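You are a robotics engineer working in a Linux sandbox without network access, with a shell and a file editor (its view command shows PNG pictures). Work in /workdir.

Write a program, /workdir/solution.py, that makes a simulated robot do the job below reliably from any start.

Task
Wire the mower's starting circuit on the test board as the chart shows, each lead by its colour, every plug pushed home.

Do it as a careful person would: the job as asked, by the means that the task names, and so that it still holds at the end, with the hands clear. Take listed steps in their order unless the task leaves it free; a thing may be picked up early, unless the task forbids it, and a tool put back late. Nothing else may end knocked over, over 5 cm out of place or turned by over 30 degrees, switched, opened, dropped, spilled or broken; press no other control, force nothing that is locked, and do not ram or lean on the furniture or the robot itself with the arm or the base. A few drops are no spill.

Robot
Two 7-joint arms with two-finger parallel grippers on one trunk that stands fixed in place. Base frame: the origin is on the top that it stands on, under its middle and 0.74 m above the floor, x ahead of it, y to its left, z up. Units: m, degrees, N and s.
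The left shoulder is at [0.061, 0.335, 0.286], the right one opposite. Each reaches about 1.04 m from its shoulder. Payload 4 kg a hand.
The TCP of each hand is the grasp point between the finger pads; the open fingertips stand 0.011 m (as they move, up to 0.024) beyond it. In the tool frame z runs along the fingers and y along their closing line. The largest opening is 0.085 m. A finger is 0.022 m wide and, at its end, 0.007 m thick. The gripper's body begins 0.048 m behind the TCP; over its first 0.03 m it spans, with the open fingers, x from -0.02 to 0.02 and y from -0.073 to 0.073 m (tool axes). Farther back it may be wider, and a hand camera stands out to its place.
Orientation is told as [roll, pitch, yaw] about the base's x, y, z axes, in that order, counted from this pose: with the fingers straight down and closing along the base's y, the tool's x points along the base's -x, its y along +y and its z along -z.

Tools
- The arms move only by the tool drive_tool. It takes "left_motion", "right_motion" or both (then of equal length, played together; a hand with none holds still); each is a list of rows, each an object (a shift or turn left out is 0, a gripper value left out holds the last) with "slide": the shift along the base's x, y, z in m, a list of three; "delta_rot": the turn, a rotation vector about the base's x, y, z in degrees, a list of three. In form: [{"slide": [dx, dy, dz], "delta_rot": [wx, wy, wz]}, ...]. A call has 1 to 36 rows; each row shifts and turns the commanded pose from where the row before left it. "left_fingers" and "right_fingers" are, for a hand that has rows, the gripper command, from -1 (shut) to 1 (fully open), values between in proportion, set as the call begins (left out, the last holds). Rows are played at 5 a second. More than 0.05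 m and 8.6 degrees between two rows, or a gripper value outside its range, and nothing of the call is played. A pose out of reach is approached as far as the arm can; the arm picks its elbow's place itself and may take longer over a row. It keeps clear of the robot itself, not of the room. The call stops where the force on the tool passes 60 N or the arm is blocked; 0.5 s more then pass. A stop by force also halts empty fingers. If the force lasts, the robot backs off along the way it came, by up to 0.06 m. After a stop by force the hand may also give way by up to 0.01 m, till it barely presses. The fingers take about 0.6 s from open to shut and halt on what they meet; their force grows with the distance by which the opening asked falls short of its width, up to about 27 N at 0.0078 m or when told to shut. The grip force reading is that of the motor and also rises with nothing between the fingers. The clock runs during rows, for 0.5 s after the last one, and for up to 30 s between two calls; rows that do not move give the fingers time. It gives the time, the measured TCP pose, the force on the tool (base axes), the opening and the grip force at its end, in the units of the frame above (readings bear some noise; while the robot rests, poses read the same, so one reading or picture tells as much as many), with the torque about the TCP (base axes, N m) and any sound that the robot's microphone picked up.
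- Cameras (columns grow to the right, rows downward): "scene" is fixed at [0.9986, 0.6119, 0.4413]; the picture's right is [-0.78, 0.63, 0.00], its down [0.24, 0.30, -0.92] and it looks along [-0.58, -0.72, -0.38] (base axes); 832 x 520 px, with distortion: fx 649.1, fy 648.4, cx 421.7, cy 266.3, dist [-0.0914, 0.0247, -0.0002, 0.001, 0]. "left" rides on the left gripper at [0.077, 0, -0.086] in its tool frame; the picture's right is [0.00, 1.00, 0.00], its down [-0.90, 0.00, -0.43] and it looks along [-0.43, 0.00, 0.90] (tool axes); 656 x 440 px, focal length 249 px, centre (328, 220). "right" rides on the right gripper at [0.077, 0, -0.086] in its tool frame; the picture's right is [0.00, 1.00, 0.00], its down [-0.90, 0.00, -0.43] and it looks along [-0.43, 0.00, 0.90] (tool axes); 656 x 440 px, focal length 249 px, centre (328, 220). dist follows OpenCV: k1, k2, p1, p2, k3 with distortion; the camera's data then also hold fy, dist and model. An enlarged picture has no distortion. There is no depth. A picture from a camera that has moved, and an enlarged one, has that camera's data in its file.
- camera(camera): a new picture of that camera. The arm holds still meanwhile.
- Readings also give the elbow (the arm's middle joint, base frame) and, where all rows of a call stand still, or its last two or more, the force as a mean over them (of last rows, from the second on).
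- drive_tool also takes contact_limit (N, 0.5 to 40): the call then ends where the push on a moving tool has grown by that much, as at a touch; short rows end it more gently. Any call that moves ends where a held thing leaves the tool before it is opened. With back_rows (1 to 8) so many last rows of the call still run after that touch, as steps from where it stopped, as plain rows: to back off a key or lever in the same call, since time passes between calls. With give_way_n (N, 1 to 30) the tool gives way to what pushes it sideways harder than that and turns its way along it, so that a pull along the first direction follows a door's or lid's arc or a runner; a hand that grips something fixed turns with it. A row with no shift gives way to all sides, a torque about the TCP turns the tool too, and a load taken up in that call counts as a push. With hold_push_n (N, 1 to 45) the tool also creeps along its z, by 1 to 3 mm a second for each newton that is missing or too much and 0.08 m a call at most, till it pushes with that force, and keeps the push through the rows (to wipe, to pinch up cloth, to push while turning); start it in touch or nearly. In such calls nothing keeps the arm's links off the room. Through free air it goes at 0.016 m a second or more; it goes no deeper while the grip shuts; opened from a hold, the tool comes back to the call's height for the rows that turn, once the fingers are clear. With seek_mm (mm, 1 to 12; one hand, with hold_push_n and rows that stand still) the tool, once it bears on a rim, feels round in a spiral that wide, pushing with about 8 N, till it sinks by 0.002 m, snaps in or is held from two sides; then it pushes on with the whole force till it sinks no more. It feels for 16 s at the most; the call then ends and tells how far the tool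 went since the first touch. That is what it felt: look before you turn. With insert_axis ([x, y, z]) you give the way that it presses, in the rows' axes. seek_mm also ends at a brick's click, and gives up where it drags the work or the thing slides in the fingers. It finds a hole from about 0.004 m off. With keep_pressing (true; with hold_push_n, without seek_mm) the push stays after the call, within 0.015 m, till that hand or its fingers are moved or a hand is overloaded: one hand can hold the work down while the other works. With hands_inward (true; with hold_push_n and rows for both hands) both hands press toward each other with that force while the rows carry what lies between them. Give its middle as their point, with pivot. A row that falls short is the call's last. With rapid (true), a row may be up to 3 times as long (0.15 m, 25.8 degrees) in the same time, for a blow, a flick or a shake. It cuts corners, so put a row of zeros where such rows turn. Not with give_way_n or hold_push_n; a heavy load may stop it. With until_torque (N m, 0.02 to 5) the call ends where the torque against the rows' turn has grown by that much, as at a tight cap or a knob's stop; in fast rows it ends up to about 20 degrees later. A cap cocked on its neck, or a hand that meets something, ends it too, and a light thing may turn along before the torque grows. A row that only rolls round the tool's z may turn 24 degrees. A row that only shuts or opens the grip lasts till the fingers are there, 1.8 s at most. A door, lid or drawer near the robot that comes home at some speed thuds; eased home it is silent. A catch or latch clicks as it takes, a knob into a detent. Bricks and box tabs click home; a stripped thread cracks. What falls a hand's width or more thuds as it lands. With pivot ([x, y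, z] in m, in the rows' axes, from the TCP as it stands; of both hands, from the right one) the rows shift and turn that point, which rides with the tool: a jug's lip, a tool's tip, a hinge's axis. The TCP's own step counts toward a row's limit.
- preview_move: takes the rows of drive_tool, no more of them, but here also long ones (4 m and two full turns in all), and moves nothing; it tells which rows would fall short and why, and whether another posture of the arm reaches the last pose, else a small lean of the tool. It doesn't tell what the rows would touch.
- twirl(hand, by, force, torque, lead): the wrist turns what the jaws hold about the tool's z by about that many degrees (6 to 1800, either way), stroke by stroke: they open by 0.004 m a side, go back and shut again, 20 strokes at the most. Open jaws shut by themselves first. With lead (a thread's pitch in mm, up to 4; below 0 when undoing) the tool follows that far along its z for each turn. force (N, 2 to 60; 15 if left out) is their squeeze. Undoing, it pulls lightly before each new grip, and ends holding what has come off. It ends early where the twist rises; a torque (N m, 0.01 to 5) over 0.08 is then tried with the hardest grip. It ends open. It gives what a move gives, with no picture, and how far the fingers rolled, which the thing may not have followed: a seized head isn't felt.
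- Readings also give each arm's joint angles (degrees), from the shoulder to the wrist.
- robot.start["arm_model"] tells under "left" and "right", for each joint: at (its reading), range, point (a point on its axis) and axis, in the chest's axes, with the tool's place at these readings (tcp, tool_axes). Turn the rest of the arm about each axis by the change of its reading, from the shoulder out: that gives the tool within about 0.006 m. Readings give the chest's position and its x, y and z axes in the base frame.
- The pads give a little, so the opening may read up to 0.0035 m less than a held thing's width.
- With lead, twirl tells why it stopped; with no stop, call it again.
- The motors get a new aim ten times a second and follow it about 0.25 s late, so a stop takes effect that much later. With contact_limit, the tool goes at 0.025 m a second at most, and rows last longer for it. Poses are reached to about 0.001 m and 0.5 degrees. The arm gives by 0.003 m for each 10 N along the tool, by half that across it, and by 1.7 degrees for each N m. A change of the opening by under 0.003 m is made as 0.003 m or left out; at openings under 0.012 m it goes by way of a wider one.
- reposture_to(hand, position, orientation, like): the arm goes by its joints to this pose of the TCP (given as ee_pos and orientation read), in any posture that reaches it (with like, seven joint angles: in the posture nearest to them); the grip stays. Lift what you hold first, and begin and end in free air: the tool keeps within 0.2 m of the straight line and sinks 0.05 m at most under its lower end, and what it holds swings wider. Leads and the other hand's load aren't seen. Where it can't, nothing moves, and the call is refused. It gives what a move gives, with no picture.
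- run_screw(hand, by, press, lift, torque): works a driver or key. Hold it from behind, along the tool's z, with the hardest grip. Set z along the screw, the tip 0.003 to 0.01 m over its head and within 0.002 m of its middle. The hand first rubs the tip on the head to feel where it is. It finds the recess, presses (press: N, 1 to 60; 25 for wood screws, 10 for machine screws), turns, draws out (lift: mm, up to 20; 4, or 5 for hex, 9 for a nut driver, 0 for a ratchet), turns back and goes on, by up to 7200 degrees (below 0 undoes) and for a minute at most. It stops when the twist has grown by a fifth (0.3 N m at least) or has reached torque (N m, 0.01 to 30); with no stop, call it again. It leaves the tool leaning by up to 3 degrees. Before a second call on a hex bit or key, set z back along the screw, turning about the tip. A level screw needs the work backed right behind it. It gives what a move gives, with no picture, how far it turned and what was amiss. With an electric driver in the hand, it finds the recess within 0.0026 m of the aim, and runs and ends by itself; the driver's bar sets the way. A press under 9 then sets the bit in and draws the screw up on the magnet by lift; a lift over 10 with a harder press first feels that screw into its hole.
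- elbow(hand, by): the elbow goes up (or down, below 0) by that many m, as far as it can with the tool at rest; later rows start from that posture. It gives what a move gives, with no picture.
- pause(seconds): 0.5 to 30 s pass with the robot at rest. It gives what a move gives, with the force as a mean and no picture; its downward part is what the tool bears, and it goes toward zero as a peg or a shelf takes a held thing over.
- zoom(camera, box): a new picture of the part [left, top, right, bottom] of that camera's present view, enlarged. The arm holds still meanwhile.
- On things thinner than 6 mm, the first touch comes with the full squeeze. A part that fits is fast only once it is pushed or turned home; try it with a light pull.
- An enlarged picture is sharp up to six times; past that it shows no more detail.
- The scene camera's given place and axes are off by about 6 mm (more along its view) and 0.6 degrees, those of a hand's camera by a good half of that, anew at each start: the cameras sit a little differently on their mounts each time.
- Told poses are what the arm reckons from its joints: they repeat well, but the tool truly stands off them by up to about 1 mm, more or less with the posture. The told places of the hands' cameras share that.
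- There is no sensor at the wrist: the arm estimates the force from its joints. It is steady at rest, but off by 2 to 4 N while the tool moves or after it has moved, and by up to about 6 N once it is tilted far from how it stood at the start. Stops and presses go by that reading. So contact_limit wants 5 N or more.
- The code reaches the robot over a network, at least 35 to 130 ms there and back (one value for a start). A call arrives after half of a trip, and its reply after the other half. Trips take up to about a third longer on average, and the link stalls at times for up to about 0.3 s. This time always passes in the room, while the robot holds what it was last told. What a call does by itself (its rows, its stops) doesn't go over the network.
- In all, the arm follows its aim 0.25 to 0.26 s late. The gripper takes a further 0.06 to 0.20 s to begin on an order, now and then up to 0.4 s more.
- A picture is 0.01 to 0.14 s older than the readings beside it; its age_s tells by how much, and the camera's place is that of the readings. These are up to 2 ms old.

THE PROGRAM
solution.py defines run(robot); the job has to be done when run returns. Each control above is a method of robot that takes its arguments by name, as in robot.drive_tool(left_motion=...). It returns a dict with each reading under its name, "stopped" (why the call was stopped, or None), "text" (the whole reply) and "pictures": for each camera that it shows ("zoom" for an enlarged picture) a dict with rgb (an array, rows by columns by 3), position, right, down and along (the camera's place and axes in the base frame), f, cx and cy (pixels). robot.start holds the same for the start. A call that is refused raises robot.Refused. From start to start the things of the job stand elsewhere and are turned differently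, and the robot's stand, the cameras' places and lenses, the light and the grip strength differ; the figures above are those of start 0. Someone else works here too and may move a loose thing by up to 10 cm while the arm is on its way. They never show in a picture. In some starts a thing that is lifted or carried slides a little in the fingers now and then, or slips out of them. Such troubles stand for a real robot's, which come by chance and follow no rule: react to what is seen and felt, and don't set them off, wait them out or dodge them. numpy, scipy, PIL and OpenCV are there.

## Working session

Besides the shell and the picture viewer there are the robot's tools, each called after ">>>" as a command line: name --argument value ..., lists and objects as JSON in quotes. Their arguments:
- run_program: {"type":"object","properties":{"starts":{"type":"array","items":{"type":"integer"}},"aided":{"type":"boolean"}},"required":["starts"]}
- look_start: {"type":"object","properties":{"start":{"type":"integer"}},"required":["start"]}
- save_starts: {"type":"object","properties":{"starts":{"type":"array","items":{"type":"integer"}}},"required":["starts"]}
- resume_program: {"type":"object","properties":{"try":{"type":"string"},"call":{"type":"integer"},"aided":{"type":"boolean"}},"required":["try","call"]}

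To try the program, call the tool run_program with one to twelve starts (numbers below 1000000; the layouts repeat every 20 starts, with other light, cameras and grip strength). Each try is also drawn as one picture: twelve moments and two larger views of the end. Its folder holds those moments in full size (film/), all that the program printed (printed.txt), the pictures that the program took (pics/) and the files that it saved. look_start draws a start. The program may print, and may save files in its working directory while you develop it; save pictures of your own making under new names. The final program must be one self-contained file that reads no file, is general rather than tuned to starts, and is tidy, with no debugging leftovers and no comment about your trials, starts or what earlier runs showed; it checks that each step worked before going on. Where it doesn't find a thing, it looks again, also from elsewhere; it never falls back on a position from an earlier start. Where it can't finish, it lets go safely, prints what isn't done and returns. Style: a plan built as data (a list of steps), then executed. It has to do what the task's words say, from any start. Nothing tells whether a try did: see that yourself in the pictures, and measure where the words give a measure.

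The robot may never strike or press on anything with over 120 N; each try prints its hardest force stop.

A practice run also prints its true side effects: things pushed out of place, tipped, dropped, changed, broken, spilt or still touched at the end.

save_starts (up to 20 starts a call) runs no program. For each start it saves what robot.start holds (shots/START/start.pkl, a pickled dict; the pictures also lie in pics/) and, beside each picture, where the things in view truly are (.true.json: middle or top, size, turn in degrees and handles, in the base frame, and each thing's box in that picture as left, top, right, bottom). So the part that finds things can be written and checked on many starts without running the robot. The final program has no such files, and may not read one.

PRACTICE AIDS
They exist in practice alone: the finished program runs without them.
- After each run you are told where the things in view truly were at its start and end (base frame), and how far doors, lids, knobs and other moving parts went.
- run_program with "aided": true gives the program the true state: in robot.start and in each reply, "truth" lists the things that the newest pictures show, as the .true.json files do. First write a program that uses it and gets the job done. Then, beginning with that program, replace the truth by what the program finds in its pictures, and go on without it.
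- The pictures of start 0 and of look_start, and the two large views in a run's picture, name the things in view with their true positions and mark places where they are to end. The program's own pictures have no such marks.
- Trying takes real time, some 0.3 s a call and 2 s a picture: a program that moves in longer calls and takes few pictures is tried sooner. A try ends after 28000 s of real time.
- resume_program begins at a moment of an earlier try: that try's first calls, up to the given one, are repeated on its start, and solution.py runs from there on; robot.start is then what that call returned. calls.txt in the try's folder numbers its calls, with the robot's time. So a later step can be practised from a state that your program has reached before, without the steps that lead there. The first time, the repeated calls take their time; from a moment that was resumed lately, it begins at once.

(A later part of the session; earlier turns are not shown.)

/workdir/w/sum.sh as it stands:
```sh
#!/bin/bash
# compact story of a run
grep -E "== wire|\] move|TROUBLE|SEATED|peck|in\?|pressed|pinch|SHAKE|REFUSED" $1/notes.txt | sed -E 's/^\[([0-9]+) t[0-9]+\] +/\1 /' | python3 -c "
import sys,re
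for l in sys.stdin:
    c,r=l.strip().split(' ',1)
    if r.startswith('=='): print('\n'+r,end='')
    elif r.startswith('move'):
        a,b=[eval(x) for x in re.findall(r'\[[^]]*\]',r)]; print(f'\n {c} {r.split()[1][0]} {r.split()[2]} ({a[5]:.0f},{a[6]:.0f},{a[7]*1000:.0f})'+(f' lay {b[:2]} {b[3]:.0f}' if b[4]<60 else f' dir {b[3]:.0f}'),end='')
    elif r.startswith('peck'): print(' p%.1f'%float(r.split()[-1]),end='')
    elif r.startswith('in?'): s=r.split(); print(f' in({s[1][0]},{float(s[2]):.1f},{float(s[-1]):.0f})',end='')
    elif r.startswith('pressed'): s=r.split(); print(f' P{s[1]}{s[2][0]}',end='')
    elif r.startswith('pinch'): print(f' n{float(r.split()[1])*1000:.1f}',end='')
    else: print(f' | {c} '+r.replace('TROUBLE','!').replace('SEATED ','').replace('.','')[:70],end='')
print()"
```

```bash
cd /workdir; for r in runs/040*; do echo "=== $r"; w/sum.sh $r | cut -c1-260; done
```

```text
=== runs/040_start600

== wire the yellow lead
 91 r 2.1 (37,180,0) dir -15 p6.1 in(T,6.5,0) P22s n8.8 | 129 solenoid COIL [-0  0  0]
 135 l 1.1 (23,180,0) dir 45 p6.0 P10- in(T,10.0,1) P22s n8.8 | 186 switch START [ 0 -0  0]
== wire the red lead
 195 r 2.1 (30,180,0) dir 60 p7.5 in(T,8.0,0) P22s n8.8 | 230 battery + [-0  0  0]
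 236 l 1.2 (41,0,0) dir 15 p6.9 in(T,6.9,0) P22s n7.5 | 275 solenoid IN [-0  0  0]
== wire the blue lead
 280 r 1.7 (23,180,0) dir -30 p7.5 in(T,7.4,1) P22s n8.8 | 320 solenoid OUT [0 0 0]
 326 r 2.5 (15,180,0) dir -60 | 332 ! its plug lies askew
 332 r 0.9 (23,180,0) dir -45 p6.3 in(T,6.6,1) P22s n8.8 | 365 motor + [0 0 0]
== wire the black lead
 372 r 2.3 (15,180,0) dir -105 p8.8 in(T,8.8,1) P22s n8.8 | 408 battery - [-0  0  0]
 414 r 0.7 (0,0,0) lay [0.574, -0.419] -35
 444 r 1.4 (23,180,0) dir -30 p2.4 P10- in(T,9.4,0) P22- n7.3 P32s n9.2 | 492 motor - [0 0 0]
=== runs/040_start606

== wire the yellow lead
 98 r 4.1 (0,180,0) lay [0.294, -0.019] 30
 139 l 1.6 (30,180,0) dir 45 p1.0 P10- in(T,7.4,1) P22s n8.7 | 183 solenoid COIL [-1  0  0] | 223 ! no loose plug of it was found
 245 l 5.7 (-40,180,0) lay [0.393, -0.379] 61 | 255 ! its plug isn't where it was seen
 255 r 3.3 (30,180,0) lay [0.373, -0.439] 90
 299 r 1.9 (23,180,0) dir 30 p5.9 P10- in(T,9.6,0) P22s n8.7 | 338 switch START [-0  0  0] | 358 ! no way was found to handle its plug | 385 ! no way was found to handle its plug
 385 r 3.7 (48,0,0) lay [0.373, -0.659] 270
 415 r 3.1 (15,180,0) dir -45 p4.8 P10- in(T,8.8,1) P22s n8.7 | 451 SHAKE False stopped in row 5 (right hand): the force on the tool chang | 457 solenoid COIL [-1  0  0]
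 481 r 5.3 (41,0,0) lay [0.363, -0.555] -61 | 490 SHAKE True None | 495 ! the fingers shut to 00000 m, which isn't a cord alone | 523 ! neither its plug nor its cord can be gripped | 523 ! it took too many attempts
== wire the red lead
 532 r 1.4 (23,180,0) dir 15 p5.5 P10- in(T,8.4,0) P22s n8.7 | 567 battery + [-0 -0  1]
 573 r 1.1 (30,180,0) dir 0 p7.5 in(T,7.8,0) P22s n8.7 | 607 solenoid IN [-1  0  0]
== wire the blue lead
 612 l 2.9 (15,180,0) dir 30 p4.5 P10- in(T,8.4,0) n6.8 P32s n8.0 | 661 solenoid OUT [-1  0  0]
 667 l 2.8 (15,180,7) dir 60 p3.2 P10- in(T,9.3,2) n7.6 P32s n8.0 | 714 motor + [-0  0  0]
== wire the black lead
 723 r 1.6 (23,180,0) dir 30 p-0.3 p-0.2 p3.1 P10- p-0.3 p3.1 P10- | 779 SHAKE True None | 784 ! its plug slipped out of the fingers
 829 r 1.4 (30,180,0) dir -0 p4.1 P10- in(T,9.2,4) P22s n8.7 | 866 battery - [-0 -0  0] | 900 ! no way was found to handle its plug | 930 ! no loose plug of it was found
=== runs/040_start705

== wire the yellow lead
 94 r 2.7 (0,0,0) lay [0.373, -0.619] -90
 126 r 2.7 (15,180,0) lay [0.074, -0.82] -180
 167 r 1.9 (30,180,0) dir 45 p3.6 P10- in(T,9.2,0) P22s n8.0 | 202 switch START [-0  0  0]
 209 r 2.6 (15,180,0) dir -120 p5.4 P10- in(T,6.9,0) P22s n8.0 | 248 solenoid COIL [-0  0  0]
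== wire the red lead
 258 r 1.9 (30,180,0) dir 15 p7.8 in(T,7.7,1) P22s n9.6 | 295 battery + [-0  0  1]
 301 r 2.5 (15,180,0) dir -30 p5.0 P10- in(T,7.0,0) P22s n9.9 | 336 solenoid IN [-0  0  1]
== wire the blue lead
 344 r 2.6 (-40,180,0) lay [0.312, -0.139] 0
 385 l 2.5 (23,180,0) lay [0.072, -0.22] -146
 426 l 1.5 (23,180,0) dir 30 p6.7 in(T,6.4,0) P22s n9.1 | 462 solenoid OUT [-0  0  0] | 484 ! no loose plug of it was found | 512 ! no loose plug of it was found
 512 l 2 (30,180,0) lay [0.132, -0.1] 150 | 534 SHAKE True None | 536 ! the left arm was held up on its way
 576 l 2.8 (15,180,0) dir 45 p5.5 P10- in(T,10.0,0) P22s n9.1 | 616 SHAKE False stopped in row 5 (left hand): the force on the tool change | 619 solenoid OUT [-0  0  1]
 628 l 3.5 (-40,180,0) lay [0.292, -0.199] 49
 664 l 3.4 (-40,180,0) lay [0.252, -0.179] 46
 701 l 3.7 (0,0,0) lay [0.312, -0.219] 26
 727 l 1.9 (23,180,0) lay [0.212, -0.079] 30
 790 l 1.5 (23,180,0) dir 45 p2.9 P10- in(T,8.2,1) P22s n9.1 | 833 solenoid OUT [-0  0  0] | 833 ! it took too many attempts
== wire the black lead
 841 r 1.9 (23,180,0) dir 15 p7.6 in(T,8.2,1) P22s n7.7 | 878 battery - [-0  0  0]
 885 r 0.6 (23,180,0) dir 0 p6.1 in(T,5.9,1) P22s n9.1 | 922 motor - [-0  0  0]
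 961 l 5.9 (0,180,0) lay [0.192, -0.159] 109
 997 l 4.3 (30,180,4) dir 75 p5.9 P10- in(T,10.2,0) n7.7 P32- n7.2 P42- | 1048 motor + [0 0 6]
 1048 r 1 (60,180,0) dir 345 n11.5 n5.1 P32s n9.6
=== runs/040_start707

== wire the yellow lead
 87 r 2.9 (15,180,0) dir -15 p7.4 in(T,7.4,1) n7.7 P32s n8.8 | 123 solenoid COIL [0 0 0]
 129 r 3.5 (-25,0,0) lay [0.393, -0.558] -25
 159 r 1.5 (15,180,0) dir 15 | 166 ! its plug lies askew
 166 r 0.7 (23,180,0) dir 0 p3.9 P10- in(T,8.2,0) P22s n9.2 | 201 switch START [-0 -0  0]
== wire the red lead
 209 r 1.5 (30,180,0) dir 15 p5.8 P10- in(T,5.5,1) P22s n9.2 | 248 battery + [-0  0  0]
 254 r 2.1 (30,180,0) dir -0 | 271 SHAKE True None | 276 ! the fingers shut to 00000 m, which isn't a plug alone
 282 r 1.6 (23,180,0) dir -15 p7.7 in(T,6.7,1) P22s n9.2 | 317 solenoid IN [0 0 0]
== wire the blue lead
 325 l 2.2 (0,0,0) lay [0.251, 0.021] 81
 369 l 2.6 (30,180,0) dir 30 p5.7 P10- in(T,8.8,0) P22s n9.2 | 406 solenoid OUT [0 0 0]
 412 l 2.9 (15,180,7) dir 60 | 418 ! its plug lies askew
 418 l 2.6 (23,180,5) dir 60 | 430 SHAKE True None | 435 ! its plug slipped out of the fingers
 441 l 3.4 (15,180,7) dir 60 p3.3 P10- in(T,9.9,5) P22- n0.0 n8.0 | 489 SHAKE True None | 494 ! its plug isn't felt in motor +
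 494 r 0.2 (45,180,0) dir 255 n8.3
 540 r 7 (-20,180,0) lay [0.312, -0.219] 26 | 551 ! its plug isn't where it was seen | 576 ! no loose plug of it was found
 576 l 1.4 (15,180,0) lay [0.331, -0.039] 45
 614 l 3.2 (37,180,0) dir 45 p4.6 P10- in(T,8.3,0) P22s n9.5 | 653 solenoid OUT [0 0 0]
 664 r 7 (-40,180,0) lay [0.172, -0.159] 115 | 675 ! its plug lies askew
 675 r 4.5 (-40,180,0) lay [0.272, -0.199] 53 | 681 ! its plug lies askew | 681 ! it took too many attempts
== wire the black lead
 690 r 1.6 (30,180,0) dir 30 p7.7 in(T,7.7,0) P22s n9.5 | 725 battery - [-0  0  0]
 731 r 1.5 (-20,180,0) lay [0.374, -0.819] -35
 759 r 0.5 (0,0,0) lay [0.374, -0.819] -35
 788 r 0.5 (0,0,0) lay [0.374, -0.819] -35
 810 r 2 (41,0,0) lay [0.373, -0.439] 90
 840 r 3 (23,180,0) dir -30 p7.2 in(T,7.2,0) P22s n9.5 | 876 motor - [ 0 -0  0]
 893 r 2.3 (37,180,0) dir 225 | 900 ! its plug isn't where it was seen | 921 ! neither its plug nor its cord can be gripped
 921 r 2.8 (48,0,0) lay [0.372, -0.199] 90
 965 r 2.9 (37,180,0) dir 60 p7.4 in(T,7.4,0) P22s n7.7 | 1002 motor - [ 0 -0  1]
 1008 r 1.8 (23,180,0) dir 0 | 1015 ! its plug lies askew
 1015 r 1.6 (23,180,0) dir -15 p9.3 in(T,8.8,1) P22s n9.2 | 1048 battery - [-0  0  0]
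 1080 l 5 (-20,180,0) lay [0.172, -0.159] 115 | 1090 ! its plug lies askew
 1090 l 3.7 (-40,180,0) lay [0.272, -0.199] 53
 1122 l 3.3 (0,180,0) lay [0.252, -0.179] 46
 1155 l 3.6 (-20,180,0) lay [0.212, -0.159] 74
 1177 l 2.2 (23,180,0) lay [0.331, -0.079] 30
 1207 l 2.3 (23,180,0) dir 30 p5.0 P10- in(T,8.3,1) P22s n9.2 | 1245 SHAKE False stopped in row 5 (left hand): the force on the tool change | 1248 solenoid OUT [-9 13 79]
 1266 r 0.3 (45,0,0) dir 345 n8.8 | 1312 ! no loose plug of it was found | 1348 ! no loose plug of it was found
=== runs/040_start709

== wire the yellow lead
 86 l 3.2 (30,180,0) dir 45 p5.3 P10- in(T,8.4,1) P22s n9.1 | 129 solenoid COIL [-0  0  0]
 142 r 3.7 (-40,180,0) lay [0.393, -0.399] 41
 177 r 3 (15,180,0) dir 30 | 184 ! its plug lies askew
 184 r 0.6 (23,180,0) dir 30 p7.5 in(T,7.5,0) P22s n8.8 | 218 switch START [ 0 -0  0]
== wire the red lead
 225 r 2 (30,180,0) dir 30 p8.3 in(T,8.1,0) P22s n9.1 | 260 battery + [-0  0  0]
 266 r 1 (30,180,0) dir -0 p6.5 in(T,6.2,0) P22s n9.1 | 300 solenoid IN [-0  0  0]
== wire the blue lead
 309 r 2.1 (-25,0,0) lay [0.292, -0.039] 119
 339 l 2.6 (30,180,0) dir 60 p5.9 P10- in(T,9.5,0) P22s n9.1 | 381 SHAKE False stopped in row 4 (left hand): the force on the tool change | 384 solenoid OUT [-0  0  1]
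 407 l 6.1 (-20,180,0) lay [0.206, -0.203] 41
 442 r 0.1 (45,0,0) dir 0 n9.1
 462 l 1.9 (23,180,0) dir 30 p5.2 P10- in(T,7.6,0) P22s n8.8 | 504 SHAKE False stopped in row 5 (left hand): the force on the tool change | 507 solenoid OUT [-0  0  1]
 513 l 3.6 (37,180,0) dir 75 | 527 REFUSED reposture_to reposture_to was refused: it found no way there;  | 534 SHAKE True None | 539 ! reposture_to was refused: it found no way there; nothing moved
 545 l 4.3 (15,180,7) dir 60 p4.5 P10- in(T,7.6,2) n7.7 P32- n7.3 P42- | 595 motor + [0 1 6]
 595 r 0.1 (60,0,0) dir 300 n11.5 n7.7 P32s n6.6
== wire the black lead
 625 r 1.6 (15,180,0) dir 15 p5.9 P10- in(T,7.7,0) P22s n14.7 | 660 battery - [-0  0  0]
 666 r 0.7 (23,180,0) dir 0 p6.8 in(T,7.0,0) P22s n9.1 | 699 motor - [0 0 0]
=== runs/040_start711

== wire the yellow lead
 90 r 2.4 (23,180,0) dir -30 p7.4 in(T,7.0,1) P22s n8.8 | 130 solenoid COIL [0 1 0]
 138 l 1.2 (23,180,0) dir 45 p5.1 P10- in(T,8.6,0) P22s n9.2 | 176 switch START [0 0 0]
== wire the red lead
 185 r 2.1 (30,180,0) dir 60 p7.4 in(T,7.3,1) P22s n9.2 | 222 battery + [0 0 0]
 228 l 1.9 (48,0,0) dir 0 p4.4 P10- in(T,8.2,0) P22s n8.8 | 271 solenoid IN [0 1 0]
== wire the blue lead
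 276 r 2.3 (30,180,0) dir -60 p1.7 P10- in(T,7.3,0) P22s n9.2 | 320 motor + [0 1 0]
 327 l 1.3 (15,180,0) dir 45 | 333 ! its plug lies askew
 333 l 0.5 (30,180,0) dir 45 | 359 SHAKE True None | 364 ! the left arm was held up on its way | 380 ! no loose plug of it was found
 400 r 1.2 (37,180,0) dir 120 | 432 SHAKE True None | 437 ! the right arm didn't get there
 460 l 4.4 (41,0,0) lay [0.569, -0.159] -84 | 470 SHAKE True None | 475 ! the fingers shut to 00000 m, which isn't a cord alone
 475 l 3.9 (48,0,0) lay [0.252, 0.34] 150
 535 r 2.8 (37,180,0) dir -15 | 543 ! its plug isn't where it was seen
 584 l 2.9 (41,0,0) dir 0 p4.7 P10- in(T,8.1,2) P22s n7.2 | 624 solenoid OUT [0 1 0] | 651 ! no loose plug of it was found | 678 ! no loose plug of it was found
 678 l 1.8 (37,180,0) lay [0.352, 0.3] 150 | 700 ! it took too many attempts
== wire the black lead
 710 r 2.8 (15,180,0) dir -105 p2.7 P10- in(T,7.7,2) P22s n9.2 | 748 battery - [0 0 0]
 754 r 2.8 (23,180,0) dir -30 p4.8 P10- in(T,7.9,0) P22s n8.8 | 791 motor - [0 1 0] | 838 ! no loose plug of it was found | 880 ! no loose plug of it was found
=== runs/040_start714

== wire the yellow lead
 87 r 2.8 (0,0,0) lay [0.351, -0.179] 15
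 119 l 2.5 (30,180,0) dir 45 | 130 ! its plug lies askew
 130 r 1.9 (15,180,0) dir -15 p4.2 P10- in(T,6.6,1) n7.2 P32s n8.1 | 180 solenoid COIL [0 1 0] | 200 ! no loose plug of it was found | 223 ! no way was found to handle its plug
 223 r 3.1 (48,0,0) lay [0.372, -0.219] 90
 287 r 2.6 (15,180,0) dir -15 p6.8 in(T,6.5,1) n8.1 P32s n8.5 | 330 solenoid COIL [0 1 0]
 357 l 11.4 (48,0,0) lay [0.211, -0.264] -5
 401 r 5.1 (0,180,0) lay [0.356, -0.421] 56
 432 r 1.6 (15,180,0) dir 15 p6.8 in(T,6.8,0) P22s n9.2 | 466 switch START [0 0 0]
== wire the red lead
 473 r 1.6 (30,180,0) dir 15 p9.4 in(T,9.3,1) P22s n9.2 | 509 battery + [0 0 0]
 515 r 1.2 (30,180,0) dir -0 p-0.7 p4.4 P10- in(T,6.7,1) P22s n9.2 | 558 solenoid IN [1 1 0]
== wire the blue lead
 583 r 1.9 (0,0,0) lay [0.331, -0.179] 0
 617 l 2.7 (15,180,0) lay [0.251, 0.061] -236
 654 l 3.8 (30,180,0) dir 30 p4.9 P10- in(T,9.0,0) P22s n9.2 | 690 solenoid OUT [1 1 0]
 703 l 2.8 (-40,180,0) lay [0.251, -0.179] 61
 732 l 2.8 (-20,180,0) lay [0.211, -0.159] 74
 762 l 2.6 (-20,180,0) lay [0.292, -0.199] 49
 784 r 3 (41,0,0) lay [0.372, -0.439] 90
 817 r 3.6 (15,180,0) dir -45 p-0.9 p2.2 P10- in(T,7.3,0) P22s n9.2 | 859 motor + [1 0 0] | 877 ! neither its plug nor its cord can be gripped | 894 ! no way was found to handle its plug
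 894 r 4.4 (48,0,0) lay [0.372, -0.199] 450 | 903 SHAKE True None | 908 ! its plug slipped out of the fingers
 908 r 0.2 (60,180,0) dir 285 n9.2 | 917 ! it took too many attempts
== wire the black lead
 922 r 1.6 (30,180,0) dir 30 | 941 SHAKE True None | 946 ! the right arm was held up on its way
 951 r 2 (30,180,0) dir 30 p6.9 in(T,7.4,11) p5.2 P10- in(T,9.2,0) P22s n9.2 | 993 battery - [0 0 0]
 999 r 1 (30,180,0) dir 0 p6.5 in(T,7.0,0) P22s n9.2 | 1037 motor - [1 0 0] | 1110 ! no way was found to handle its plug | 1167 ! neither its plug nor its cord can be gripped | 1223 ! no way was found to handle its plug
=== runs/040_start715

== wire the yellow lead
 103 r 3 (15,180,0) dir -15 p6.9 in(T,6.4,1) n11.3 P32s n8.7 | 140 solenoid COIL [-0  0  0]
 152 l 1.1 (15,180,0) dir 60 p5.6 P10- in(T,9.1,1) P22s n9.3 | 193 switch START [ 0 -0  0]
== wire the red lead
 202 r 4.4 (-25,0,0) lay [0.273, -0.659] 25
 233 r 1.5 (23,180,0) dir 30 p5.4 P10- in(T,7.0,1) P22s n8.7 | 269 battery + [ 0 -0  0]
 276 r 1.3 (41,0,0) dir 0 p0.9 P10- p0.2 P10- p-9.4 p-2.8 p-1.4 p-8.5 p-12.7 p-2.5 p-3.7 p-0.2 p3.9 P10- in(T,6.0,6) n0.0 n8.1 | 392 SHAKE True None | 397 ! its plug isn't felt in solenoid IN
 397 r 0.1 (45,0,0) dir 15 n8.4 | 423 ! no loose plug of it was found | 442 ! no loose plug of it was found
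 442 r 3.2 (48,0,0) lay [0.373, -0.319] 90
 470 r 5.1 (23,180,0) dir -15 | 476 ! its plug isn't where it was seen
 490 r 5.2 (-40,180,0) lay [0.233, -0.059] 118 | 498 ! its plug lies askew
 498 r 4.6 (-40,180,0) lay [0.253, -0.039] 113 | 504 ! its plug lies askew
 504 r 4.8 (-25,0,0) lay [0.253, -0.059] 114 | 512 ! its plug lies askew
 512 r 4.4 (-25,0,0) lay [0.253, -0.059] 114 | 534 ! it took too many attempts
== wire the blue lead
 541 l 2.5 (15,180,0) dir 45 p2.8 P10- in(T,7.1,1) P22s n9.3 | 582 solenoid OUT [-0  0  0]
 589 l 2.6 (15,180,7) dir 45 | 595 ! its plug lies askew
 595 r 1.7 (15,180,0) dir -45 p8.0 in(T,7.4,0) P22s n9.3 | 636 motor + [ 0 -0  0]
== wire the black lead
 643 r 1.6 (30,180,0) dir 30 p1.9 P10- in(T,8.8,0) P22s n9.3 | 681 battery - [-0 -0  0]
 687 r 0.8 (23,180,0) dir 15 p7.6 in(T,7.6,0) P22s n9.3 | 724 motor - [ 0 -0  0]
 785 l 2.9 (23,180,0) dir 15 p4.0 P10- in(T,6.9,0) n7.5 P32s n8.1 | 831 solenoid IN [-0  0  0]
 846 r 6 (-40,180,0) lay [0.373, -0.119] 40
 879 l 2.9 (23,180,0) dir 45 | 891 ! its plug lies askew
 891 l 1.5 (23,180,0) dir 60 p4.9 P10- in(T,9.1,0) P22s n9.3 | 930 battery + [ 0 -0  0]
 942 r 0.4 (45,180,0) dir 370
 989 r 1.5 (30,180,0) dir 25
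 1028 r 0.7 (60,0,0) dir 280
=== runs/040_start716

== wire the yellow lead
 96 r 2.7 (15,180,0) dir -30 p6.5 in(T,6.0,1) P22s n8.9 | 131 solenoid COIL [0 0 0]
 137 l 1 (23,180,0) dir 60 p6.4 in(T,6.7,2) P22s n8.9 | 178 switch START [1 0 0]
== wire the red lead
 186 r 1.8 (30,180,0) dir 15 p-1.6 p5.8 P10- in(T,7.0,1) P22s n8.9 | 228 battery + [0 0 0]
 235 r 2.6 (15,180,0) dir 60 p5.6 P10- in(T,6.5,0) P22s n7.7 | 277 solenoid IN [0 0 1]
== wire the blue lead
 284 r 3.3 (15,180,0) dir -45 p3.8 P10- in(T,8.3,0) P22s n8.9 | 323 motor + [1 0 0]
 329 l 0.9 (15,180,0) dir 45 | 359 SHAKE True None | 364 ! the left arm didn't get there | 385 ! no loose plug of it was found | 403 ! no loose plug of it was found
 403 r 3 (48,0,0) lay [0.332, -0.119] 330 | 421 SHAKE True None | 426 ! the right arm was held up on its way | 479 ! neither its plug nor its cord can be gripped
 501 r 5.1 (15,180,7) lay [0.292, 0.081] 60 | 508 ! its plug isn't where it was seen | 553 ! no loose plug of it was found | 597 ! no loose plug of it was found
 619 r 3.6 (23,180,5) lay [0.312, -0.079] -234 | 626 ! its plug isn't where it was seen
=== runs/040_start717

== wire the yellow lead
 99 r 3.3 (0,180,0) lay [0.271, -0.049] 15
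 132 r 2.2 (23,180,0) dir 0 p6.0 P10- in(T,7.8,0) P22s n8.8 | 169 solenoid COIL [1 0 0]
 175 r 4.8 (48,0,0) dir 270 | 191 REFUSED reposture_to reposture_to was refused: it found no way there;  | 199 SHAKE True None | 204 ! reposture_to was refused: it found no way there; nothing moved
 214 r 4.8 (48,0,0) dir 255 | 233 REFUSED reposture_to reposture_to was refused: it found no way there;  | 241 SHAKE True None | 246 ! reposture_to was refused: it found no way there; nothing moved
 251 r 5.3 (48,0,0) dir 255 | 266 REFUSED reposture_to reposture_to was refused: it found no way there;  | 274 SHAKE True None | 279 ! reposture_to was refused: it found no way there; nothing moved
 287 l 5.5 (0,180,0) lay [0.372, -0.249] 64
 325 r 3.2 (15,180,0) dir 45 | 332 ! its plug lies askew
 332 r 1.6 (23,180,0) dir 15 p9.3 in(T,9.0,0) P22s n9.2 | 367 switch START [ 1 -0  0]
== wire the red lead
 374 r 1.7 (30,180,0) dir 15 p4.8 P10- in(T,6.7,2) P22s n9.2 | 415 battery + [ 1 -0  0]
 422 r 3 (30,180,0) dir 0 p-4.4 p-4.2 p-4.3 p-4.2 p2.0 P10- | 478 SHAKE True None | 483 ! its plug slipped out of the fingers | 504 ! no loose plug of it was found | 526 ! no loose plug of it was found
 526 r 2.8 (30,180,0) lay [0.372, -0.369] 90
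 605 r 14.5 (0,0,0) lay [0.146, -0.736] -96 | 626 SHAKE True None | 631 ! the right arm didn't get there | 691 ! neither its plug nor its cord can be gripped
 697 r 4.5 (-20,180,0) lay [0.133, -0.789] -87 | 704 ! its plug isn't where it was seen
=== runs/040_start718

== wire the yellow lead
 98 r 2.8 (23,180,0) dir -30 p7.9 in(T,7.6,1) P22s n8.6 | 132 solenoid COIL [-0  0  0]
 147 l 1.2 (15,180,0) dir 60 p4.7 P10- in(T,8.9,0) P22s n8.6 | 187 switch START [ 0 -0  0]
== wire the red lead
 195 r 2 (23,180,0) dir 30 p4.0 P10- in(T,8.2,0) P22s n8.6 | 230 battery + [0 0 0]
 236 r 1.8 (23,180,0) dir 0 p4.6 P10- in(T,6.9,1) P22s n8.6 | 274 solenoid IN [0 0 0]
== wire the blue lead
 281 l 2.6 (30,180,0) dir 0 p4.5 P10- in(T,8.0,0) P22s n8.6 | 325 solenoid OUT [0 0 0]
 331 l 2.2 (37,180,0) dir 75 p-2.7 p-16.2 p-15.8 p-16.2 p-16.0 p-15.9 p-15.8 p-15.8 p-15.8 p-16.4 p-16.0 p-16.3 p-15.7 p-15.9 | 453 SHAKE True None | 458 ! the hole of motor + wasn't found
 465 l 4.4 (15,180,7) dir 60 | 471 ! its plug isn't where it was seen
 477 l 3.1 (-25,0,0) lay [0.272, -0.099] 53 | 484 ! its plug lies askew
 484 l 3 (23,180,5) dir 60 p-3.5 p1.2 P10- p-2.5 p2.1 P10- in(T,6.7,1) n7.6 P32- n7.2 P42s n7.9 | 560 motor + [0 0 0]
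== wire the black lead
 568 r 1.8 (15,180,0) dir 15 p7.5 in(T,7.5,0) P22s n9.7 | 602 battery - [-0  0  0]
 608 r 0.9 (23,180,0) dir 0 p6.5 in(T,6.3,0) P22s n9.4 | 643 motor - [0 0 1]
 654 r 0.2 (60,0,0) dir 340
 684 r 0.2 (60,0,0) dir 370
 726 r 0.7 (45,0,0) dir 370
 765 r 0.2 (60,0,0) dir 340
 794 r 0.2 (60,0,0) dir 370
=== runs/040_start719

== wire the yellow lead
 99 r 2.8 (23,180,0) dir -30 p8.2 in(T,8.8,0) P22s n8.8 | 136 solenoid COIL [-0  0  0]
 154 l 1.4 (23,180,0) dir 60 | 160 ! its plug lies askew
 160 l 0.9 (23,180,0) dir 60 p5.4 P10- in(T,8.9,0) P22s n8.8 | 197 switch START [ 0 -0  0]
== wire the red lead
 206 r 1.7 (23,180,0) dir 30 p3.2 P10- in(T,8.2,2) P22- n6.8 P32s n8.0 | 261 battery + [-1 -0  0]
 267 r 1.2 (30,180,0) dir 0 p7.3 in(T,7.8,0) P22s n7.6 | 302 solenoid IN [0 0 0]
== wire the blue lead
 310 l 2.3 (23,180,0) dir 30 p7.4 in(T,6.4,0) P22s n7.6 | 352 solenoid OUT [0 0 0]
 358 l 3.8 (15,180,7) dir 45 | 364 ! its plug lies askew
 364 l 2.8 (15,180,7) dir 45 p3.6 P10- p5.7 P10- in(T,9.3,0) n7.6 P32s n8.0 | 417 motor + [0 0 0]
== wire the black lead
 425 r 1.6 (30,180,0) dir 30 p3.9 P10- in(T,10.9,2) P22s n7.6 | 461 battery - [-0 -0  0]
 467 r 2.3 (23,180,0) dir 15 p7.8 in(T,8.0,0) P22s n9.2 | 500 motor - [0 0 0]
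```

```bash
cd /workdir; cat w/truth.py; sed -n 120,232p src/z_dev.py; nproc; free -g; pip list 2>/dev/null | head -40; ls runs
```

```text
import sys,pickle,numpy as np
exec(open('/workdir/src/a_model.py').read())
def entries(d):
    with open(d+'/log.pkl','rb') as f:
        while True:
            try: yield pickle.load(f)
            except EOFError: return
d,col=sys.argv[1],sys.argv[2]
last=[]
for e in entries(d):
    if e['board'] is None or not e['truth']: continue
    T=[(relative(e['board'],np.array(t['centre'])),t['yaw']-90,t.get('tilt')) for t in e['truth'] if t['name']==col+' plug']
    if e['tag'].split('/')[0] in('measure','sight_hole'): continue
    for p,y,t in T:
        if not any(np.linalg.norm(p-q)<0.006 for q in last[-3:]):
            last.append(p); s=min(SOCKETS,key=lambda n:np.linalg.norm(p-SOCKETS[n]))
            print(f"{e['call']}:", s.split()[1]+s[0] if np.linalg.norm(p-SOCKETS[s]-UP*.011)<.004 else f"({p[0]*1000:.0f},{p[1]*1000:.0f},{p[2]*1000:.0f}) y{y:.0f} t{t}",end='; ')
print()
            print("TROUBLE in", what, e); note("TROUBLE", e)
        except DevAbort:
            print("aborted in", what)
            break
        except Exception:
            print(traceback.format_exc()[-900:]); note(traceback.format_exc())
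            break
        if DEV["calls"] > c: note("took", round(_time.time() - t), "s real")
    print("plugged", len(job.room.plugged), "doubted", {k: v for k, v in job.outcomes.items() if v in ("proud", "unsure")}, "failures", list(job.failures.values()))


class DevAbort(BaseException):
    pass


def dev_failure(job):
    if sum(job.failures.values()) > DEV.get("base", 0) + DEV_LIMIT:
        raise DevAbort()


def dev_checkpoint(job):
    checkpoint(job, DEV["step"])


def true_plugs(truth, colour):
    out = []
    for t in truth or []:
        if t["name"] == colour + " plug":
            tilt = t.get("tilt", 0) * DEG
            out.append((np.array(t["centre"]), heading(np.array((t["yaw"] - 90) * DEG)) * np.sin(tilt) + UP * np.cos(tilt), t))
    return out


def dev_compare(grasp, what, plug):
    T = true_plugs(DEV["truth"], grasp.colour)
    centre = plug.middle + 0.004 * plug.axis
    extra = ""
    if T:
        c, u, t = min(T, key=lambda t: np.linalg.norm(t[0] - centre))
        y = grasp.rig.pose(grasp.hand)[1][:, 1]
        frame = np.c_[plug.axis, y, np.cross(plug.axis, y)]
        extra = f"err(along,y,w) {np.round((centre - c) @ frame * 1000, 1)} tilt {np.degrees(np.arccos(abs(plug.axis[2]))):.1f} true tilt {t.get('tilt')} yaw {t['yaw']} z {c[2]}"
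    note("  ", what, round(float(plug.score), 2), extra)


def dev_found(job, colour, plug, spotted, fitted):
    T = true_plugs(DEV["truth"], colour)
    err = min([np.linalg.norm(t[0] - fitted.middle - 0.004 * fitted.axis) for t in T], default=1)
    note("   found", colour, "TRUE" if err < 0.01 else "FALSE", round(float(plug.score), 2), round(float(spotted.score), 2), round(float(fitted.score), 2),
         np.round(relative(job.room.board, fitted.middle), 3).tolist(), round(float(bearing(fitted.axis)) / DEG), round(1000 * err, 1))


def dev_height(job, name, colour):
    home = job.room.socket(name) + UP * 0.011
    T = [t[0] - home for t in true_plugs(DEV["truth"], colour)]
    return np.round(1000 * min(T, key=np.linalg.norm)) if T else None


def dev_seated(job, grasp, socket):
    if socket and DEV["truth"]:
        job.rig.picture(grasp.hand)
        note("SEATED", socket, dev_height(job, socket, grasp.colour))


def dev_inspect(job, view, name, colour, home, plug):
    note("inspect", name, round(float(plug.score), 2), np.round(1000 * (plug.middle - home.middle), 1), "socket", round(float(find_socket(view, job.room.socket(name))[1]), 2),
         "true", dev_height(job, name, colour))


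def dev_state(s):
    return np.r_[np.round(s[:3], 3), np.round(s[3:7] / DEG), s[7]].tolist()


_gauge = Grasp.gauge


def _forced(self, hole):
    outcome = _gauge(self, hole)
    if os.path.exists("/workdir/force.txt") and not DEV.get("forced", {}).get(tuple(np.round(hole, 2))):
        DEV.setdefault("forced", {})[tuple(np.round(hole, 2))] = True
        return "proud"
    return outcome


Grasp.gauge = _forced


def dev_average(grasp, view, expected, plug):
    if False:
        views = [view] + [grasp.picture(expected, 0.01) for _ in range(2)]
        mean = copy.copy(view); mean.rgb = np.mean([v.rgb for v in views], 0)
        dev_compare(grasp, f"mean(noise {np.std(views[1].rgb - views[2].rgb):.1f})", fit_held(mean, grasp.colour, expected, grasp.rig.pose(grasp.hand)[1][:, 1]))


def dev_scan(grasp, hole):
    if os.path.exists("/workdir/scan.txt"):
        widths = []
        for h in (1.2, .2, -.8, -1.8, -2.8):
            widths.append(round(1000 * grasp.pinch(hole, h / 1000), 1))
            if widths[-1] > 10.5: break
        R = grasp.rig.pose(grasp.hand)[1]
        note("SCAN", grasp.hand, round(float(np.degrees(np.arcsin(-R[2, 2])))), round(float(np.sign(R[2, 0]))), widths)


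def dev_trace(views, path, shown):
    tiles = []
    for view in views:
        image = np.ascontiguousarray(view.rgb.clip(0, 255).astype(np.uint8)[..., ::-1])
        for pixel in view.project(path):
            cv2.circle(image, tuple(int(c) for c in pixel), 2, (0, 255, 0), -1)
        tiles.append(image)
    cv2.imwrite(f"trace_{DEV['calls']}.png", np.hstack(tiles))
    note("trace", np.round(10 * shown).astype(int).tolist(), "z", np.round(1000 * path[:, 2]).tolist())
2
               total        used        free      shared  buff/cache   available
Mem:               3           0           3           0           0           3
Swap:              0           0           0
002_start0
003_start0
004_start0
005_start0
006_start0
007_start0
008_start0
010_start0
011_start0
012_start0
012_start2
012_start5
013_start1
013_start10
013_start14
013_start29
014_start0
014_start14
015_start0
015_start1
015_start10
015_start14
016_start102
016_start103
016_start104
016_start105
016_start106
016_start107
016_start108
016_start109
016_start111
016_start112
016_start113
016_start115
017_start201
017_start204
017_start205
017_start206
017_start207
017_start208
017_start209
017_start210
017_start212
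017_start214
017_start215
017_start217
018_start205
019_start304
019_start305
019_start306
019_start310
020_start310
021_start310
022_start310
023_start400
023_start401
023_start402
023_start403
023_start407
023_start408
023_start409
023_start412
024_start401
025_start413
025_start414
025_start415
025_start416
025_start418
025_start419
026_start416
027_start416
028_start414
029_start414
030_start416
031_start418
032_start418
033_start435
033_start438
033_start503
033_start507
034_start435
035_start435
036_start435
037_start435
038_start600
038_start606
039_start435
040_start600
040_start606
040_start705
040_start707
040_start709
040_start711
040_start714
040_start715
040_start716
040_start717
040_start718
040_start719
```

```bash
cd /workdir; for r in runs/038_start600 runs/038_start606 runs/039_start435 runs/040_start600 runs/040_start719 runs/040_start714; do echo $r; ls -l --time-style=full-iso $r | awk '{print $7,$9}' | sort | sed -n '2p;$p'; wc -l $r/calls.txt; done; tail -5 runs/040_start600/calls.txt; ls runs/040_start600
```

```text
runs/038_start600
00:00:00.000000000 calls.txt
06:05:28.766999742 film
989 runs/038_start600/calls.txt
runs/038_start606
00:00:00.000000000 calls.txt
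06:07:05.751004379 film
956 runs/038_start606/calls.txt
runs/039_start435
00:00:00.000000000 calls.txt
06:54:58.211141700 film
851 runs/039_start435/calls.txt
runs/040_start600
00:00:00.000000000 calls.txt
07:14:32.955197860 film
511 runs/040_start600/calls.txt
runs/040_start719
00:00:00.000000000 calls.txt
07:17:10.583205396 film
521 runs/040_start719/calls.txt
runs/040_start714
00:00:00.000000000 calls.txt
07:45:04.203285405 film
1223 runs/040_start714/calls.txt
507 850.6 s reposture_to
508 850.7 s zoom
509 851.0 s zoom
510 854.0 s reposture_to
511 857.1 s reposture_to
calls.txt
film
film.png
log.pkl
moves.txt
notes.txt
pics
printed.txt
solution.py
state_0.pkl
state_12.pkl
state_129.pkl
state_186.pkl
state_2.pkl
state_230.pkl
state_275.pkl
state_30.pkl
state_320.pkl
state_332.pkl
state_365.pkl
state_408.pkl
state_438.pkl
state_492.pkl
state_509.pkl
state_51.pkl
state_511.pkl
state_8.pkl
state_83.pkl
```

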